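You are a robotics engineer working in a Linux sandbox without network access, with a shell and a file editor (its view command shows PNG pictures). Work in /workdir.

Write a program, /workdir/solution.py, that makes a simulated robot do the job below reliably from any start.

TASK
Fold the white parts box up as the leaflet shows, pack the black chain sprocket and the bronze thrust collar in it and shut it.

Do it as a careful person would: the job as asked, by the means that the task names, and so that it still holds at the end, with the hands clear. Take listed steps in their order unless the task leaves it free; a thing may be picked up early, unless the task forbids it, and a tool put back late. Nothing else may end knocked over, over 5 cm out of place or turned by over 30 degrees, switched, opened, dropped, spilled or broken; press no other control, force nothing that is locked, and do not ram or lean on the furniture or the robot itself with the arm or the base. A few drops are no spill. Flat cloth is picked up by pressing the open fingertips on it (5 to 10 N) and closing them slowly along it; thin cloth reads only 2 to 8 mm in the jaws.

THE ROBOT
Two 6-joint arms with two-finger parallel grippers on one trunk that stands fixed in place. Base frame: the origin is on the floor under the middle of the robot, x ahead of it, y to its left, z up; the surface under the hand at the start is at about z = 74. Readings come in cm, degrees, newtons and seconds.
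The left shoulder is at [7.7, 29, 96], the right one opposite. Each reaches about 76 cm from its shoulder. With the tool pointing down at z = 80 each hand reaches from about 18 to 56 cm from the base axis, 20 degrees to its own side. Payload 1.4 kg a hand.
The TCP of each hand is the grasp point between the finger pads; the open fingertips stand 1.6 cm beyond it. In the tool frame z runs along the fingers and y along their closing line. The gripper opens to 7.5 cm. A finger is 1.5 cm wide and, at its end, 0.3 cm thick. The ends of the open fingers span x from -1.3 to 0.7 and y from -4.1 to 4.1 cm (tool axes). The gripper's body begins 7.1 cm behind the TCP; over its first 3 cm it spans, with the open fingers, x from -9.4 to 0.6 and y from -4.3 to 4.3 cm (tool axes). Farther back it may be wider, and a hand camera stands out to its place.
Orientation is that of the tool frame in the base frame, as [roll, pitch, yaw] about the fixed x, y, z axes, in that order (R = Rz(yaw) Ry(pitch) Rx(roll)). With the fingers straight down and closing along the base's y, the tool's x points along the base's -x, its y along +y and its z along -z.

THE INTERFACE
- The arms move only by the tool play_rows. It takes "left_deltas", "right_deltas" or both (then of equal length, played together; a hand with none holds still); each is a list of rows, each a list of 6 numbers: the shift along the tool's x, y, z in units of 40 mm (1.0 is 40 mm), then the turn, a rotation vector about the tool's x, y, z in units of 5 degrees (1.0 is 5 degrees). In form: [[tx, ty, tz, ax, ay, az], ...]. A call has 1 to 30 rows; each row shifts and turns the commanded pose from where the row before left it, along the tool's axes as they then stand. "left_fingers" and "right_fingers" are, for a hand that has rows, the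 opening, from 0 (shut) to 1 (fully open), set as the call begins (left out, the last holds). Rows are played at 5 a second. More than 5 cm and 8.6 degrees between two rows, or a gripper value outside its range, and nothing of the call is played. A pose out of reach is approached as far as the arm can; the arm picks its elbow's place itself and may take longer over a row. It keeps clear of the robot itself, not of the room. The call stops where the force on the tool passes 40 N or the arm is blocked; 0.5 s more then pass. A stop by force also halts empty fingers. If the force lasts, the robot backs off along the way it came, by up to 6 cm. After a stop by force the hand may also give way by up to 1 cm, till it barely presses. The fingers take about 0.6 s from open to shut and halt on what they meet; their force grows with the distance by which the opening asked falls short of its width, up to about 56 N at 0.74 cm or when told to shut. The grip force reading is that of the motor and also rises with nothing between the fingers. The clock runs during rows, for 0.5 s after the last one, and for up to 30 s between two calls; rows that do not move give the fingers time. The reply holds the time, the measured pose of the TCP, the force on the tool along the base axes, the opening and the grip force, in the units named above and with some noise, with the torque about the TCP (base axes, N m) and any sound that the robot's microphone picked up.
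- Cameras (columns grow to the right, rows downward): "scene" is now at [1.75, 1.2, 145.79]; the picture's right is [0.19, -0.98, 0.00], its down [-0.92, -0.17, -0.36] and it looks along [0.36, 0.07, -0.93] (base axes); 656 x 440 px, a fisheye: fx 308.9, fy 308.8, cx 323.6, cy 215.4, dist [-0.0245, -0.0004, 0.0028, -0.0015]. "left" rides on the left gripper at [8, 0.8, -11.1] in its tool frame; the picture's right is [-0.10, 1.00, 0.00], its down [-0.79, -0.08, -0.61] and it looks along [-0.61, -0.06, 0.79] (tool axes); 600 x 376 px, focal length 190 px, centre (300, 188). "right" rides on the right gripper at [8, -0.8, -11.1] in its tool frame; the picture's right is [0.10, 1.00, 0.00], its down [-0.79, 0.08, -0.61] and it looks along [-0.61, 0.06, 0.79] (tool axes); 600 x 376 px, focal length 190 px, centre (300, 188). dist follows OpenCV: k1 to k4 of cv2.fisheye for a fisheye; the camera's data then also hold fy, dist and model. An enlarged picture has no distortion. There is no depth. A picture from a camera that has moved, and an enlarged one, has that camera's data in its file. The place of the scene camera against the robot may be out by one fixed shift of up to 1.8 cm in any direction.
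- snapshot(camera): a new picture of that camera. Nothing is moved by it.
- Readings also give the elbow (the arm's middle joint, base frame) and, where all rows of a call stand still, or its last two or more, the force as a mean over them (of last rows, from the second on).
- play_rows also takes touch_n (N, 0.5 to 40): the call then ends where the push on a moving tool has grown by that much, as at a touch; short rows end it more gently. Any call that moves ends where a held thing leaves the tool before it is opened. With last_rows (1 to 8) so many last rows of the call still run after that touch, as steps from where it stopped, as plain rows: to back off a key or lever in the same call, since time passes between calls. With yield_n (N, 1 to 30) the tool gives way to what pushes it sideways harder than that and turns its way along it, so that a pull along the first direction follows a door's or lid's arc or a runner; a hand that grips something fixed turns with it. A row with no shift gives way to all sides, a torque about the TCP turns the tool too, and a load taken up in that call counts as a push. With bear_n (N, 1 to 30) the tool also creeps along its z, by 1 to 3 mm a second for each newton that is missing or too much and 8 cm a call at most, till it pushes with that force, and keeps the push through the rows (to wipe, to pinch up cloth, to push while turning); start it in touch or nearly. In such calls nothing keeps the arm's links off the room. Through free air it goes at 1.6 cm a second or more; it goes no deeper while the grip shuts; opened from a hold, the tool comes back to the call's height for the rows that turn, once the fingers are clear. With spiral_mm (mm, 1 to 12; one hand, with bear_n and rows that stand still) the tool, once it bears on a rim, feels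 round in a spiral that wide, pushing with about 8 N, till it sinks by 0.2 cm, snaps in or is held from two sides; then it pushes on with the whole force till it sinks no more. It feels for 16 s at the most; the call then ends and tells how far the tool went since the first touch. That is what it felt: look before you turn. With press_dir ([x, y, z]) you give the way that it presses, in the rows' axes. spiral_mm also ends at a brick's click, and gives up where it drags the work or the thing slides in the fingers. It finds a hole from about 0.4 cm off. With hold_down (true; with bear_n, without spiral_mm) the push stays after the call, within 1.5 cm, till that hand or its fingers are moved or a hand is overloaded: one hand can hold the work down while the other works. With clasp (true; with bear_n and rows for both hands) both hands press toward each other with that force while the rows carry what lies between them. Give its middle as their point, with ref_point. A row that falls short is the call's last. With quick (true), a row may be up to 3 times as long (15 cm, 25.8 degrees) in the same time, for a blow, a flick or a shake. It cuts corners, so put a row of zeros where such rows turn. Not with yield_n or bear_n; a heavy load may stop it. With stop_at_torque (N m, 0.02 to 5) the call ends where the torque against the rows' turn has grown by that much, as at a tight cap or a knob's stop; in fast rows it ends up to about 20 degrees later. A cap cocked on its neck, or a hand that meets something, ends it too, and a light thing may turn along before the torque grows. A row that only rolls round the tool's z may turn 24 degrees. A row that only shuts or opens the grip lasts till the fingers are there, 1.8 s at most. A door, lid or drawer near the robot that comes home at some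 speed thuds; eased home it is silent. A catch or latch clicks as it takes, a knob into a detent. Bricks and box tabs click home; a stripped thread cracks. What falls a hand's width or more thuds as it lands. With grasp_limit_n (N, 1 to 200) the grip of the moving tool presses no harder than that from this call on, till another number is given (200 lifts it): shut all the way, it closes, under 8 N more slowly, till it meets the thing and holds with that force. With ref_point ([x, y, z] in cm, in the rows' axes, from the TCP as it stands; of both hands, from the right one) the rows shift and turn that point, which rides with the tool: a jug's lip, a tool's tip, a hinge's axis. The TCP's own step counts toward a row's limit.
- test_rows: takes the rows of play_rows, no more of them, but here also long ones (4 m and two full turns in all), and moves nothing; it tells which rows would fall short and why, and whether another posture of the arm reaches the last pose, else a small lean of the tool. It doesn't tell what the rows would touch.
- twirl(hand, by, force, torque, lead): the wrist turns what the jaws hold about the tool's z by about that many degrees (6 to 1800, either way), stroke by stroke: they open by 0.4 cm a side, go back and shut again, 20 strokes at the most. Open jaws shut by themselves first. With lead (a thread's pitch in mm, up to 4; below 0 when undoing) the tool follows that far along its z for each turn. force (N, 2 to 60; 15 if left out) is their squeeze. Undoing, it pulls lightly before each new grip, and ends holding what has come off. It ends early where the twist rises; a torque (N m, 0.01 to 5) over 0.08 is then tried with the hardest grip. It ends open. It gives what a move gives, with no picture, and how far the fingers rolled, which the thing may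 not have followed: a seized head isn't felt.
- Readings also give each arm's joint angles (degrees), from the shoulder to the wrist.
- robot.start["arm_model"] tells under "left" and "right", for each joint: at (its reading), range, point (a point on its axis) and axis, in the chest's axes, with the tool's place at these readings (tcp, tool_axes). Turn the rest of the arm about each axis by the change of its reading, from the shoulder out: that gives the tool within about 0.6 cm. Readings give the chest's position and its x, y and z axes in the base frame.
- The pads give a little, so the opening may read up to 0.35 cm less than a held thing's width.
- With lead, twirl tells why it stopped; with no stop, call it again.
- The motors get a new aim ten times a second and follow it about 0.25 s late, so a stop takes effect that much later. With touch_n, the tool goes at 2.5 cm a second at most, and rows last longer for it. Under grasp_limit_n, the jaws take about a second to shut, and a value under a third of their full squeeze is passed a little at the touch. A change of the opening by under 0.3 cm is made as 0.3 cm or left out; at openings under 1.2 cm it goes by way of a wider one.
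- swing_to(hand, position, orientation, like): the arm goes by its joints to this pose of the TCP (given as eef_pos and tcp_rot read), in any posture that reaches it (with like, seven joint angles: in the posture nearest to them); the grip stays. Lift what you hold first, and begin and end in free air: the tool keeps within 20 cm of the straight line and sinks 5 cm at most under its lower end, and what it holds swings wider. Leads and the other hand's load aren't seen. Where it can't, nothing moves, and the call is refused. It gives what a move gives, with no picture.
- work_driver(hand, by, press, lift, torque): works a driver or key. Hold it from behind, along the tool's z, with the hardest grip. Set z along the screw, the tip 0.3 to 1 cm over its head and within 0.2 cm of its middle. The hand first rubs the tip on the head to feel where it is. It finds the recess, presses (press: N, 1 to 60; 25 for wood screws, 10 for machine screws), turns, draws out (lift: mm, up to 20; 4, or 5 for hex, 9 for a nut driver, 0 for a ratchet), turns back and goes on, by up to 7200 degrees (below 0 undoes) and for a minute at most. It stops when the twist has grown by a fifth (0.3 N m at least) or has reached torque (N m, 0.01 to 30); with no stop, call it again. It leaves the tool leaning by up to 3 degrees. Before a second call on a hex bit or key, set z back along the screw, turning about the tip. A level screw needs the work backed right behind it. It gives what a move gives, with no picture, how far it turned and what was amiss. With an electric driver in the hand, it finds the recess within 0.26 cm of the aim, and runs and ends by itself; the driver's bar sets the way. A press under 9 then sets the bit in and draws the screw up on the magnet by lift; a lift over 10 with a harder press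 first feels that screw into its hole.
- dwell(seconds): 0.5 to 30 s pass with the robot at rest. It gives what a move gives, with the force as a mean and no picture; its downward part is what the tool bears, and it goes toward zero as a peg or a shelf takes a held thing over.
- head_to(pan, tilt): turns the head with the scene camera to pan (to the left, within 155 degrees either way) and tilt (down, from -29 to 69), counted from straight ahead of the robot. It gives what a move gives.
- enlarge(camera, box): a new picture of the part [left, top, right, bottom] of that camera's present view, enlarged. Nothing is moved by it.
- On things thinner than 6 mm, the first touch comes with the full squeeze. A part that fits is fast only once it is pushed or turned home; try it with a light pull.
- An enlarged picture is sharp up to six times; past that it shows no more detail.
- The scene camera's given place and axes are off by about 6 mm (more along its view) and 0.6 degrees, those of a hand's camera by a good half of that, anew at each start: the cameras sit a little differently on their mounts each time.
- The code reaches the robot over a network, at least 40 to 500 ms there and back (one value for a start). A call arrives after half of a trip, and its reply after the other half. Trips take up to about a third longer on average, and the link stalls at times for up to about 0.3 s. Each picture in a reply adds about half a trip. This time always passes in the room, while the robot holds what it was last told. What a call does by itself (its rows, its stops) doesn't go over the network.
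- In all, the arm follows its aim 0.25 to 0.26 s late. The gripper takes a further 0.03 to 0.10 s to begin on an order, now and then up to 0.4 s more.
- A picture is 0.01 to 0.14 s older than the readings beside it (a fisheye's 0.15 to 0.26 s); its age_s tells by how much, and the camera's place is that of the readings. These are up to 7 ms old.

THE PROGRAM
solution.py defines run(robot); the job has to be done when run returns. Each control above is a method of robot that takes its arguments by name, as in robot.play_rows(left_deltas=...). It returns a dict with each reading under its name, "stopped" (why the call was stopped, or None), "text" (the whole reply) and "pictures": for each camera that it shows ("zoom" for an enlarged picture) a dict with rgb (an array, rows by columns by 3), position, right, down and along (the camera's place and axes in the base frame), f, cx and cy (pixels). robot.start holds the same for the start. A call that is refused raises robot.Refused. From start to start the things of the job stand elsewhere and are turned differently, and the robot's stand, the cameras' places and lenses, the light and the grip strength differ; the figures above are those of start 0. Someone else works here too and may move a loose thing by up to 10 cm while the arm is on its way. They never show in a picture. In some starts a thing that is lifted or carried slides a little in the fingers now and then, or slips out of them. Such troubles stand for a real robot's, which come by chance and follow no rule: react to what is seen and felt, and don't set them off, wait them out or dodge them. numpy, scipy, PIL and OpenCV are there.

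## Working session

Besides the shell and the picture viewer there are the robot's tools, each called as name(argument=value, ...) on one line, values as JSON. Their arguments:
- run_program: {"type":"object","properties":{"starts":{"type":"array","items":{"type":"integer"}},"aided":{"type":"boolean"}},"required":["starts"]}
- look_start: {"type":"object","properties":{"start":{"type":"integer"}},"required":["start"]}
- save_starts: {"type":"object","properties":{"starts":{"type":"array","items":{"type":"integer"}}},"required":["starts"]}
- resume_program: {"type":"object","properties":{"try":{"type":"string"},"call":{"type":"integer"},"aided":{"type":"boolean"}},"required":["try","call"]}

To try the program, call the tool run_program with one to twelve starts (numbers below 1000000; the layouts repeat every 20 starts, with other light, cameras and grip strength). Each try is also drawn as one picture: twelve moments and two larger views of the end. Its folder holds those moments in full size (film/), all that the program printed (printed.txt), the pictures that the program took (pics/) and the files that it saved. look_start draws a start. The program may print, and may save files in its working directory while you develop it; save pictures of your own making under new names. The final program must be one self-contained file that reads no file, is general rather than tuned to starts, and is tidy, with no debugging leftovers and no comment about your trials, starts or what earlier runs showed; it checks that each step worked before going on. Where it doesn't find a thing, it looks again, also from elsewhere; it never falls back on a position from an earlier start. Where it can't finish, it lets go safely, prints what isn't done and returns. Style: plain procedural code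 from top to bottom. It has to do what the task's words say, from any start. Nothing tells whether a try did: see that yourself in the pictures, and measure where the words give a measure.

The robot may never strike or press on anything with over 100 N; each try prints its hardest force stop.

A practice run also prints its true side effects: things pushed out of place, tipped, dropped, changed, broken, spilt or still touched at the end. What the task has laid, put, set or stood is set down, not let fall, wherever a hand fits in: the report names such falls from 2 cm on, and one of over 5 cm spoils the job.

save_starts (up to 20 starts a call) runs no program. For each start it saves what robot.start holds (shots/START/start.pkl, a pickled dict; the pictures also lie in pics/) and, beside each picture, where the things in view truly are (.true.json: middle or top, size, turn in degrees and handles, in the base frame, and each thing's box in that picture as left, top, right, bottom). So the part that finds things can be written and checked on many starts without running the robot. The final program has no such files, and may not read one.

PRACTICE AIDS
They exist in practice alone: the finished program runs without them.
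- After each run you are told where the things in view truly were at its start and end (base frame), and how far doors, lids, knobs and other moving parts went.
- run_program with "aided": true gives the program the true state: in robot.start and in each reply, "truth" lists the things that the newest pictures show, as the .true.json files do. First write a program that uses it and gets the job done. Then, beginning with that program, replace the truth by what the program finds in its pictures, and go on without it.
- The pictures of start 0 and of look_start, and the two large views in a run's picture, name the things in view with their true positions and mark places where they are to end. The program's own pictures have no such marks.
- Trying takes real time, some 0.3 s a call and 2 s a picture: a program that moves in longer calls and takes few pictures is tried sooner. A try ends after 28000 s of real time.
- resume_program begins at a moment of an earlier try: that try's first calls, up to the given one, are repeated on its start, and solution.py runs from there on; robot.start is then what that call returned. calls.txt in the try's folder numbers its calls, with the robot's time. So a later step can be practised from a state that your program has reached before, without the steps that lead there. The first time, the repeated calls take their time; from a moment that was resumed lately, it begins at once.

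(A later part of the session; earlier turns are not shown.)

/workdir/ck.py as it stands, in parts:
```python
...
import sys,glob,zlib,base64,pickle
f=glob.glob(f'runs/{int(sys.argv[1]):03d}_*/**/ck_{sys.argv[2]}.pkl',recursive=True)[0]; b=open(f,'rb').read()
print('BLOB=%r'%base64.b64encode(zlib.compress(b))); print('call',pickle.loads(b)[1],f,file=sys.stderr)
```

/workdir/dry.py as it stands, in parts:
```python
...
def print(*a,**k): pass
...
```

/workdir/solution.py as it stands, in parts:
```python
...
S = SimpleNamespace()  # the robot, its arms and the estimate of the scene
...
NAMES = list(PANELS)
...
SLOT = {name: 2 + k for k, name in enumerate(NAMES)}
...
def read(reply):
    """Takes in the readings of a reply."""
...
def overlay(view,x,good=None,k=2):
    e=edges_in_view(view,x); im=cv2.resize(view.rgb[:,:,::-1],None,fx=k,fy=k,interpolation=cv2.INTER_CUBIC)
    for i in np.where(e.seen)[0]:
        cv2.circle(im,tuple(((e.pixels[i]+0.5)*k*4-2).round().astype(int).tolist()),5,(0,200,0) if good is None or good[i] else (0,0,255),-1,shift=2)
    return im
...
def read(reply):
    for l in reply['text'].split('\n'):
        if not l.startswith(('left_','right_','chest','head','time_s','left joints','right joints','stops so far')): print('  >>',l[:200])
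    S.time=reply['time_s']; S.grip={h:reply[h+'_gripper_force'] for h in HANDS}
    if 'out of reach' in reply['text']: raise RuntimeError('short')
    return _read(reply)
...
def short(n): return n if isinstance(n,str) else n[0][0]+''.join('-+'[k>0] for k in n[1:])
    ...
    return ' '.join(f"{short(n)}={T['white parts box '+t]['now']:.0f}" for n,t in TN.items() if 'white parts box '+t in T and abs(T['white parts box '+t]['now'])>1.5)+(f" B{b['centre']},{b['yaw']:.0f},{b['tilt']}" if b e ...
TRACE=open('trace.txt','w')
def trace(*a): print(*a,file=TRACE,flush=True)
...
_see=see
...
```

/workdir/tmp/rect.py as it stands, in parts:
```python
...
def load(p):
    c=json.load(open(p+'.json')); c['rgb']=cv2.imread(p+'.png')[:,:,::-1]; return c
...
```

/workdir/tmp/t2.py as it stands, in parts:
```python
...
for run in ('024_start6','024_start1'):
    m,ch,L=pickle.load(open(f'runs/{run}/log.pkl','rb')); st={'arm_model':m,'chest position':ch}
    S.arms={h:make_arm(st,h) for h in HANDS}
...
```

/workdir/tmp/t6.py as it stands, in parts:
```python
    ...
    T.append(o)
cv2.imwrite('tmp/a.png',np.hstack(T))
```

```bash
cd /workdir; ls runs/031_start0 | head -20; cut -c1-170 runs/031_start0/trace.txt | sed -n 10,110p
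```

```text
calls.txt
ck_cal.pkl
film
film.png
log.pkl
pics
printed.txt
solution.py
trace.txt
#21 begin:10 r [ -4. -14.   6.] d [-0.1 -0.  -0.4] F [ 4.  4. -2.] op 7.49 g 0   B[39.0, 14.9, 74.1],6,0
#23 rise:5 r [ -4. -14.   8.] d [ 0.1  0.1 -0.3] F [ 0.  0. -3.] op 7.49 g 0   B[39.0, 14.9, 74.1],6,0
#24 park:4 r [-17.6 -51.1  23.1] d [-0.2 -0.1  0.1] F [ 4. -2.  1.] op 7.49 g 0   B[39.0, 14.9, 74.1],6,0
#25 travel:7 l [ 0. -0.  9.] d [-0.2 -0.4 -0.2] F [-4.  2.  1.] op 7.49 g 0   B[39.0, 14.9, 74.1],6,0
  look 0 #26 l ok=True 128 dpose [0. 0.] 0.1 {} 0.1s  B[39.0, 14.9, 74.1],6,0
#27 drag:5 l [ 0.  -0.   1.2] d [-0.3 -0.4  0. ] F [ 1. -1.  1.] op 7.49 g 0   B[39.0, 14.9, 74.1],6,0
#28 drag:6 l [ 0.  -0.   0.3] d [-0.1 -0.4  0.3] F [-0. -0. 14.] op 7.49 g 0   B[39.0, 14.9, 74.1],6,0
#29 drag:10 l [0.  0.  0.3] d [0.7 0.1 0.3] F [ 6. -3.  9.] op 7.49 g 0   B[33.7, 28.1, 74.1],-1,0
#30 drag:11 l [0.  0.  0.3] d [0.7 0.2 0.3] F [ 3.  1. 10.] op 7.49 g 0   B[33.7, 28.1, 74.1],-2,0
#31 drag:13 l [0.  0.  0.6] d [-0.1 -0.1  0. ] F [-4. -1.  1.] op 7.49 g 0   B[33.7, 28.1, 74.1],-2,0
#32 drag:14 l [0. 0. 9.] d [ 0.  -0.3 -0. ] F [-1.  1. -3.] op 7.49 g 0   B[33.7, 28.0, 74.2],-2,0
  look 1 #33 l ok=True 139 dpose [-0.1 -0.1] 0.2 {} 0.1s  B[33.7, 28.0, 74.2],-2,0
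#34 travel:7 l [0. 0. 9.] d [ 0.1 -0.2  0.1] F [ 4.  1. -1.] op 7.49 g 0   B[33.7, 28.0, 74.2],-2,0
  look 2 #35 l ok=False 0 dpose [-9.1  5.9] 4.7 {} 0.1s  B[33.7, 28.0, 74.2],-2,0
#36 drag:5 l [0.  0.  1.2] d [-0.2 -0.2 -0.1] F [ 0. -1.  2.] op 7.49 g 0   B[33.7, 28.0, 74.2],-2,0
#37 drag:6 l [0.  0.  0.3] d [-0.2 -0.2  0.3] F [-3. -0. 18.] op 7.49 g 0   B[33.7, 28.0, 74.1],-2,0
#38 drag:10 l [0.  0.  0.3] d [ 0.1 -0.6  0.3] F [ 1. -5. 13.] op 7.49 g 0   B[32.4, 32.1, 74.1],-9,0
#39 drag:11 l [0.  0.  0.3] d [ 0.1 -0.5  0.3] F [-2. -2. 13.] op 7.49 g 0   B[32.4, 32.1, 74.1],-9,0
#40 drag:13 l [0.  0.  0.6] d [-0.3 -0.8 -0. ] F [ 3.  2. -2.] op 7.49 g 0   B[32.3, 32.0, 74.2],-9,0
#41 drag:14 l [0. 0. 9.] d [ 0.3 -0.5  0.1] F [-2.  0. -3.] op 7.49 g 0   B[32.3, 32.0, 74.2],-9,0
  look 3 #42 l ok=False 0 dpose [-6.4  6. ] 7.7 {} 0.2s  B[32.3, 32.0, 74.2],-9,0
#43 travel:7 l [11.9  0.   7.1] d [-0.1 -0.1  0. ] F [-6.  0.  0.] op 5.51 g 0   B[32.3, 32.0, 74.2],-9,0
  look 4 #44 l ok=True 62 dpose [ 0.1 -0.2] -0.0 {} 0.2s  B[32.3, 32.0, 74.2],-9,0
#45 rise:5 l [11.8  0.   8. ] d [-0.1 -0.  -0.4] F [-1.  0. -3.] op 5.51 g 0   B[32.3, 32.0, 74.2],-9,0
#46 travel:7 l [9.9 0.  6.8] d [-0.  -0.  -0.2] F [ 5. -0. -1.] op 7.49 g 0   B[32.3, 32.0, 74.2],-9,0
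  look 5 #47 l ok=True 57 dpose [ 0.1 -0.1] -0.0 {} 0.2s  B[32.3, 32.0, 74.2],-9,0
#48 prise:6 l [6.2 0.  1.3] d [-0.  0.  0.] F [ 1. -0.  2.] op 7.49 g 0   B[32.3, 32.0, 74.2],-9,0
#49 prise:9 l [6.2 0.  0.3] d [ 0.1 -0.   0.6] F [-1. -2. 15.] op 7.45 g 0   B[32.3, 32.0, 74.2],-9,0
#50 prise:10 l [6.2 0.  0.3] d [ 0.2 -0.   0.5] F [-6. -2. 32.] op 7.42 g 0   B[32.3, 32.0, 74.2],-9,0
#51 prise:11 l [6.2 0.  0.3] d [ 0.8 -0.   0.3] F [-0. -2. 23.] op 5.87 g 12   B[32.5, 31.9, 74.1],-9,0
#52 prise:13 l [7.3 0.  0.3] d [ 0.  -0.   0.3] F [ 3. -1. 22.] op 5.83 g 11  s+=8 B[32.5, 31.9, 74.1],-9,0
#53 prise:14 l [7.3 0.  0.3] d [-1.6 -0.2 -0.6] F [-0. -1. 15.] op 2.09 g 0  s+=8 B[32.4, 31.9, 74.2],-10,0
#54 prise:16 l [7.3 0.  0.3] d [-1.9 -0.3 -0. ] F [-6. -1. 20.] op 0.00 g 28  s+=4 B[32.7, 31.8, 74.6],-10,3
#55 prise:17 l [7.3 0.  0.3] d [ 0.9 -0.3  0.4] F [-2. -0.  6.] op 7.45 g 0  s+=6 B[32.5, 31.9, 74.1],-10,0
#56 prise:18 l [7.3 0.  3.1] d [-0.1 -0.3 -0.1] F [-0.  0. -3.] op 7.45 g 0  s+=7 B[32.5, 31.9, 74.2],-10,0
#57 rise:5 l [11.1  0.   8. ] d [ 0.6 -0.3  0.2] F [-2. -0. -2.] op 7.45 g 0  s+=7 B[32.5, 31.9, 74.2],-10,0
#58 travel:7 l [11.9  0.   7.1] d [-0.  -0.1  0.1] F [-6.  0.  1.] op 5.65 g 0  s+=7 B[32.5, 31.9, 74.2],-10,0
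  look 6 #59 l ok=True 56 dpose [-0.1 -0.1] -0.1 {'s+': np.float64(-7.3)} 0.2s s+=7 B[32.5, 31.9, 74.2],-10,0
#60 pinch:9 l [14.2  0.   0.5] d [0.1 0.1 0.1] F [-0.  1.  2.] op 5.65 g 0  s+=7 B[32.5, 31.9, 74.2],-10,0
#61 settle:10 l [11.6  0.   1.4] d [-0. -0.  0.] F [-6.  1.  1.] op 5.65 g 0  s+=7 B[32.5, 31.9, 74.2],-10,0
#62 pinch:12 l [12.9  0.   0.3] d [ 1.1 -0.1  0.1] F [ 7. -1.  1.] op 5.65 g 0  s+=7 B[32.5, 31.9, 74.2],-10,0
#63 pinch:14 l [12.9  0.   0.3] d [ 0.1 -0.   0.5] F [-4.  1.  3.] op 3.56 g 0  s+=7 B[32.5, 31.9, 74.2],-10,0
#64 pinch:15 l [12.9  0.   0.3] d [-0.1  0.   0.4] F [-3. -1.  6.] op 1.66 g 5  s+=8 B[32.5, 31.9, 74.2],-10,0
#65 pinch:17 l [9.4 0.  4.9] d [-0.4  0.  -0.3] F [ 7. -1. -1.] op 0.61 g 22  s+=26 B[29.8, 32.6, 74.9],-11,7
#66 bend:8 l [5.3 0.  4.6] d [-0.1  0.3  0.6] F [ 1. -1.  1.] op 0.54 g 34  s+=77 B[29.1, 32.9, 74.2],-10,0
#67 bend:19 l [9.4 0.  4.9] d [0.  0.2 0.2] F [-7.  0.  1.] op 0.29 g 29  s+=56 B[31.4, 32.2, 74.3],-9,1
#68 bend:20 l [9.4 0.  4.9] d [0.1 0.1 0.3] F [-6. -1. -1.] op 5.54 g 0  s+=39 B[31.1, 32.2, 74.2],-10,0
#69 bend:21 l [10.2  0.   7.2] d [-0.1  0.1 -0.1] F [-1.  0. -2.] op 5.54 g 0  s+=39 B[31.1, 32.2, 74.2],-10,0
#70 travel:7 l [11.9  0.   7.1] d [-0.  -0.  -0.4] F [ 7. -0. -2.] op 5.54 g 0  s+=39 B[31.1, 32.2, 74.2],-10,0
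  look 7 #71 l ok=False 0 dpose [6.5 2.6] -0.1 {'s+': np.float64(33.5)} 0.6s s+=39 B[31.1, 32.2, 74.2],-10,0
#72 pinch:9 l [12.3  0.   1.3] d [-0.  -0.1  0. ] F [ 1. -2.  1.] op 5.54 g 0  s+=30 B[30.9, 32.3, 74.2],-10,0
#73 pinch:12 l [11.   0.   1.1] d [-0.2  0.  -0.3] F [ 6. -1. -2.] op 5.54 g 0  s+=32 B[30.6, 32.4, 74.2],-10,0
#74 pinch:14 l [11.   0.   1.1] d [-0.   0.1  0.1] F [-5.  0.  1.] op 2.34 g 0  s+=33 B[30.2, 32.5, 74.2],-11,0
#75 pinch:15 l [11.   0.   1.1] d [-0.6  0.1  0.8] F [-3.  0.  5.] op 1.30 g 10  s+=42 B[30.3, 32.5, 74.1],-11,0
#76 pinch:17 l [8.7 0.  3. ] d [-0.7  0.1  0.2] F [ 6. -1.  1.] op 0.25 g 24  s+=67 B[30.3, 32.5, 74.2],-10,0
#77 bend:8 l [6.3 0.  2.7] d [-0.1  0.4  0.9] F [ 1. -2.  4.] op 0.22 g 33  s+=116 B[31.3, 32.6, 74.4],-10,2
#78 bend:13 l [5.9 0.  2.4] d [1.8 0.4 1.7] F [-6. -3. 20.] op 1.87 g 10  s+=82 B[29.8, 32.9, 74.1],-12,0
#79 bend:13 l [5.1 0.  1.2] d [ 0.2 -0.2 -0.2] F [-3.  1.  3.] op 3.46 g 0  s+=61 B[25.9, 33.5, 74.2],-12,0
#80 bend:13 l [5.1 0.  1.2] d [-0.2 -0.2 -0.2] F [-3.  0.  2.] op 3.46 g 0  s+=60 B[25.6, 33.6, 74.1],-13,0
#81 bend:13 l [8.2 0.  2.9] d [-0.2  0.  -0.1] F [-4. -1.  1.] op 3.46 g 0  s+=54 B[27.6, 33.2, 74.2],-9,0
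#82 bend:15 l [10.2  0.   7.2] d [-0.2  0.2 -0.1] F [-2.  0. -3.] op 3.46 g 0  s+=54 B[27.6, 33.2, 74.2],-9,0
#83 rise:5 l [8.6 0.  8. ] d [-0.3  0.2 -0.2] F [-0.  2. -3.] op 3.46 g 0  s+=54 B[27.6, 33.2, 74.2],-9,0
#84 travel:7 l [11.9  0.   7.1] d [-0.1  0.2  0. ] F [-7. -1.  1.] op 5.47 g 0  s+=54 B[27.6, 33.2, 74.2],-9,0
  look 8 #85 l ok=False 0 dpose [ 0.1 -8.5] 5.0 {'s+': np.float64(25.3)} 0.4s s+=54 B[27.6, 33.2, 74.2],-9,0
#86 pinch:9 l [11.2  0.   2.3] d [-0.2  0.   0.2] F [ 0. -1.  3.] op 5.44 g 0  s+=28 B[27.6, 33.2, 74.2],-9,1
#87 settle:10 l [8.7 0.  3.2] d [-0.1  0.   0. ] F [-3. -1.  2.] op 5.44 g 0  s+=26 B[27.7, 33.2, 74.3],-9,1
#88 pinch:12 l [9.9 0.  2.1] d [ 0.3  0.1 -0.1] F [ 5. -1.  0.] op 5.44 g 0  s+=26 B[27.5, 33.3, 74.2],-10,0
#89 pinch:14 l [9.9 0.  2.1] d [-0.2  0.1  0.1] F [-4.  1.  1.] op 1.51 g 0  s+=42 B[28.3, 32.9, 74.2],-8,0
#90 pinch:15 l [9.9 0.  2.1] d [-0.4  0.   0. ] F [-5.  0.  2.] op 0.04 g 0  s+=43 B[28.3, 32.9, 74.2],-8,0
#91 pinch:17 l [8.7 0.  3. ] d [-0.1  0.  -0.3] F [ 5. -0. -2.] op 0.04 g 0  s+=43 B[28.3, 32.9, 74.2],-8,0
#92 bend:4 l [12.2  0.   7.1] d [-0.   0.1  0. ] F [-6.  0. -0.] op 5.51 g 0  s+=43 B[29.7, 32.5, 74.2],-6,0
#93 rise:5 l [12.2  0.   8. ] d [-0.1  0.1 -0.5] F [-0.  1. -1.] op 5.51 g 0  s+=43 B[29.7, 32.5, 74.2],-6,0
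#94 travel:7 l [11.9  0.   7.1] d [-0.1 -0.  -0.3] F [ 6.  1. -0.] op 5.51 g 0  s+=43 B[29.7, 32.5, 74.2],-6,0
  look 9 #95 l ok=False 0 dpose [-9.1  6.2] 5.4 {'s+': np.float64(14.5)} 0.4s s+=43 B[29.7, 32.5, 74.2],-6,0
#96 pinch:9 l [12.1  0.   1.6] d [-0.1  0.1 -0.1] F [ 0. -0.  2.] op 5.51 g 0  s+=43 B[29.7, 32.5, 74.2],-6,0
#97 settle:10 l [9.5 0.  2.5] d [-0.  -0.   0.1] F [-5. -0.  0.] op 5.51 g 0  s+=43 B[29.7, 32.5, 74.2],-6,0
#98 pinch:12 l [10.8  0.   1.4] d [-0.2 -0.1 -0.3] F [ 5. -0. -2.] op 5.51 g 0  s+=44 B[29.7, 32.5, 74.2],-6,0
#99 pinch:14 l [10.8  0.   1.4] d [-0.1 -0.  -0. ] F [-5.  0.  0.] op 3.71 g 0  s+=45 B[29.6, 32.5, 74.2],-6,0
#100 pinch:15 l [10.8  0.   1.4] d [-0.   0.   0.1] F [-6. -1.  1.] op 1.91 g 0  s+=45 B[29.6, 32.5, 74.2],-6,0
#101 pinch:17 l [8.7 0.  3. ] d [-0.4 -0.1 -0.3] F [ 5.  0. -1.] op 0.25 g 24  s+=69 B[29.6, 32.5, 74.2],-6,1
#102 bend:8 l [6.3 0.  2.7] d [-0.6 -0.1 -0.1] F [ 3. -0. -0.] op 0.22 g 34  s+=115 B[28.8, 32.6, 74.3],-5,2
#103 bend:13 l [5.9 0.  2.4] d [-0.1 -0.1 -0.2] F [ 1. -1.  4.] op 1.51 g 1  s+=100 B[27.0, 32.8, 74.1],-6,0
#104 bend:13 l [5.1 0.  1.2] d [ 0.3  0.4 -0.1] F [-3.  1.  5.] op 3.53 g 0  s+=62 B[24.6, 33.4, 74.2],-6,0
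#105 bend:13 l [5.1 0.  1.2] d [ 0.1  0.4 -0.2] F [-2. -0.  3.] op 3.53 g 0  s+=62 B[24.4, 33.4, 74.1],-6,0
#106 bend:13 l [8.2 0.  2.9] d [-0.3 -0.  -0.1] F [-4. -0.  1.] op 3.53 g 0  s+=59 B[26.2, 33.3, 74.2],-6,0
#107 bend:15 l [10.2  0.   7.2] d [-0.1  0.1 -0. ] F [-0.  1. -2.] op 3.53 g 0  s+=59 B[26.2, 33.3, 74.2],-6,0
#108 rise:5 l [8.6 0.  8. ] d [-0.3 -0.  -0.2] F [-1.  0. -3.] op 3.53 g 0  s+=59 B[26.2, 33.3, 74.2],-6,0
#109 travel:7 l [11.9  0.   7.1] d [-0.2  0.1  0. ] F [-6.  1. -0.] op 5.54 g 0  s+=59 B[26.2, 33.3, 74.2],-6,0
  look 10 #110 l ok=False 0 dpose [ 1.6 -5.8] 10.6 {} 0.4s s+=59 B[26.2, 33.3, 74.2],-6,0
#111 pinch:9 l [10.9  0.   2.6] d [0.2 0.1 0.1] F [ 1. -1.  3.] op 5.54 g 0  back=2 s+=26 B[24.6, 33.7, 74.8],-7,5
#112 settle:10 l [8.3 0.  3.5] d [ 0.2  0.1 -0.1] F [-4. -1.  3.] op 5.54 g 0  back=2 s+=24 B[24.5, 33.8, 74.8],-7,5
#113 settle:10 l [8.3 0.  3.5] d [ 0.1  0.  -0.2] F [ 5. -0. -1.] op 5.54 g 0  back=2 s+=24 B[24.5, 33.8, 74.8],-7,5
#114 settle:10 l [8.3 0.  3.5] d [0. 0. 0.] F [ 6.  1. -1.] op 5.54 g 0  s+=24 B[24.4, 33.8, 74.6],-7,3
#115 pinch:12 l [9.6 0.  2.4] d [-0.1  0.   0.1] F [ 5. -0. -0.] op 5.54 g 0  s+=24 B[23.1, 34.8, 74.6],-11,3
#116 pinch:14 l [9.6 0.  2.4] d [-0.6 -0.1  0.1] F [-5.  0.  0.] op 1.33 g 0  s+=36 B[23.3, 34.8, 74.2],-10,0
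#117 pinch:15 l [9.6 0.  2.4] d [-1.7  0.1  1.1] F [-1.  3.  6.] op 0.50 g 22  s+=51 B[23.0, 34.3, 74.2],-7,0
#118 pinch:17 l [8.7 0.  3. ] d [-1.5  0.1  0.8] F [5. 1. 3.] op 0.43 g 18  s+=56 B[23.0, 34.2, 74.1],-7,0
#119 bend:8 l [4.8 0.3 4.4] d [0. 0. 0.] F [-3. -1.  2.] op 0.22 g 32 STOP s+=103 B[24.5, 34.2, 74.2],-7,1
#120 bend:13 l [5.3 0.3 3.6] d [0. 0. 0.] F [-2. -1.  5.] op 1.87 g 14 STOP s+=66 B[21.3, 34.6, 74.2],-8,0
#121 bend:13 l [5.1 0.  1.2] d [-0.9 -0.  -0.3] F [-2.  1.  3.] op 3.53 g 0  s+=56 B[19.8, 34.8, 73.9],-10,3
#122 bend:13 l [5.1 0.  1.2] d [-1.  -0.  -0.3] F [-3.  2.  2.] op 3.53 g 0  s+=56 B[19.7, 34.8, 73.9],-10,3
```

```bash
cd /workdir; grep -n -E "^ *(7[5-9]|118|119|120)\b" runs/031_start0/calls.txt | cut -c1-250; grep -E ">>" runs/031_start0/printed.txt | cut -c1-200; ls runs/031_start0/film
```

```text
75:75 128.8 s play_rows
76:76 130.6 s play_rows
77:77 133.3 s play_rows
78:78 135.0 s play_rows
79:79 137.1 s play_rows
118:118 207.1 s play_rows
119:119 209.5 s play_rows
120:120 211.3 s play_rows
  >> stopped in row 9 (left hand): the force on the tool passed its limit at 48 N (the readings are from after the stop); the commanded pose is now the measured one
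  >> stopped in row 4 (left hand): the force on the tool passed its limit at 48 N (the readings are from after the stop); the commanded pose is now the measured one
  >> stopped in row 8 (left hand): the force on the tool passed its limit at 46 N (the readings are from after the stop); the commanded pose is now the measured one
  >> heard: thud, thud
  >> left hand out of reach, approached as far as the arm can: row 14 (row 14: the arm would meet the robot's body; short by 0.5 cm and 2.0 degrees)
00_0s.png
01_19s.png
02_39s.png
03_57s.png
04_80s.png
05_98s.png
06_125s.png
07_151s.png
08_177s.png
09_210s.png
10_251s.png
11_291s.png
```

View /workdir/runs/031_start0/film.png

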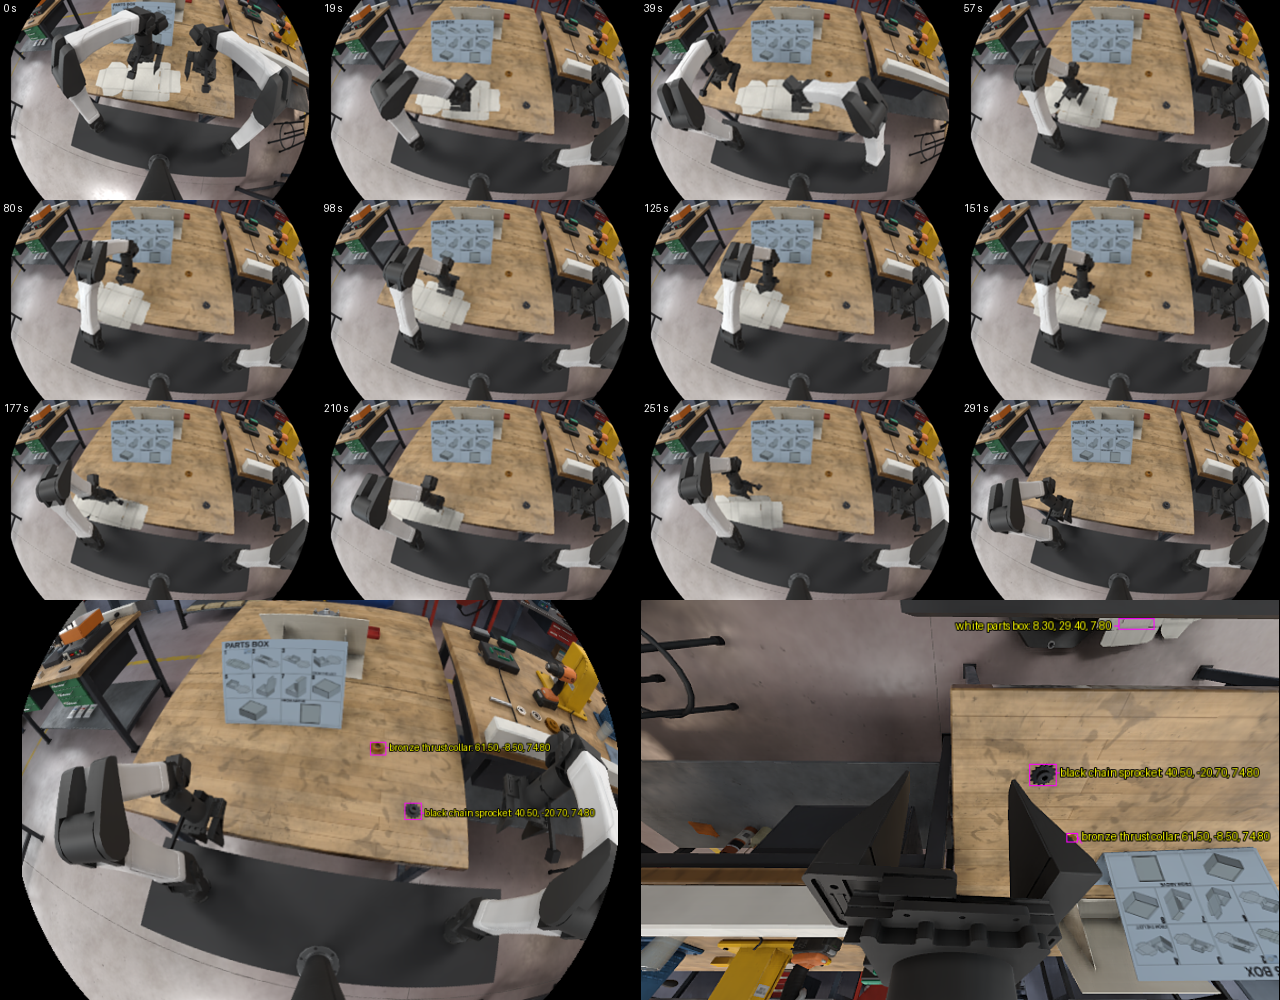

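```bash
cd /workdir
cat > tmp/v1.py <<'E'
# offline replay of looks: v1.py RUN [idx...]
import sys,glob; exec(open('solution.py').read().replace("TRACE=open('trace.txt','w')","TRACE=open('/dev/null','w')"))
d=sorted(glob.glob(f'runs/{int(sys.argv[1]):03d}_*'))[int(sys.argv[1].split('.')[1]) if '.' in sys.argv[1] else 0]
S.arms,L=pickle.load(open(d+'/log.pkl','rb')); idx=[int(a) for a in sys.argv[2:]]; ims=[]
for i,(v,x0,c0,cr,xt) in enumerate(L):
    if idx and i not in idx: continue
    S.x,S.cov=x0.copy(),c0.copy(); t=time.time(); ok=_see(v,cr); e=S.x-xt
    print(i,v.name[0],ok,S.good.sum() if ok else 0,'prior',(x0-xt)[:2].round(1),np.degrees((x0-xt)[2]).round(),'->',e[:2].round(1),np.degrees(e[2]).round(1),{short(n):(round(np.degrees(xt[SLOT[n]])),round(np.degrees(e[SLOT[n]]))) for n in NAMES[1:] if abs(e[SLOT[n]])>0.035 or n in cr},'%.1fs'%(time.time()-t))
    if idx:
        x=S.x.copy()
        if not ok: x=x0.copy(); x[:17]=xt[:17]
        im=overlay(v,x,S.good if ok else None,1); cv2.putText(im,str(i),(4,14),0,.5,(0,255,255)); ims.append(cv2.resize(im,(600,376)))
if ims:
    ims+=[ims[0]*0]*(len(ims)%2); cv2.imwrite('tmp/a.png',np.vstack([np.hstack(ims[i:i+2]) for i in range(0,len(ims),2)]))
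E
python3 tmp/v1.py 31 2 3 6 7
```

```text
2 l False 0 prior [0. 0.] 0.0 -> [-9.  0.] 4.5 {} 0.2s
3 l False 0 prior [0. 0.] 0.0 -> [-6.5  6. ] 7.5 {} 0.2s
6 l True 62 prior [0. 0.] 0.0 -> [ 0.1 -0.1] -0.1 {} 0.2s
7 l True 55 prior [0. 0.] 0.0 -> [ 0.2 -0. ] 0.2 {'s+': (39, 0)} 0.4s
```

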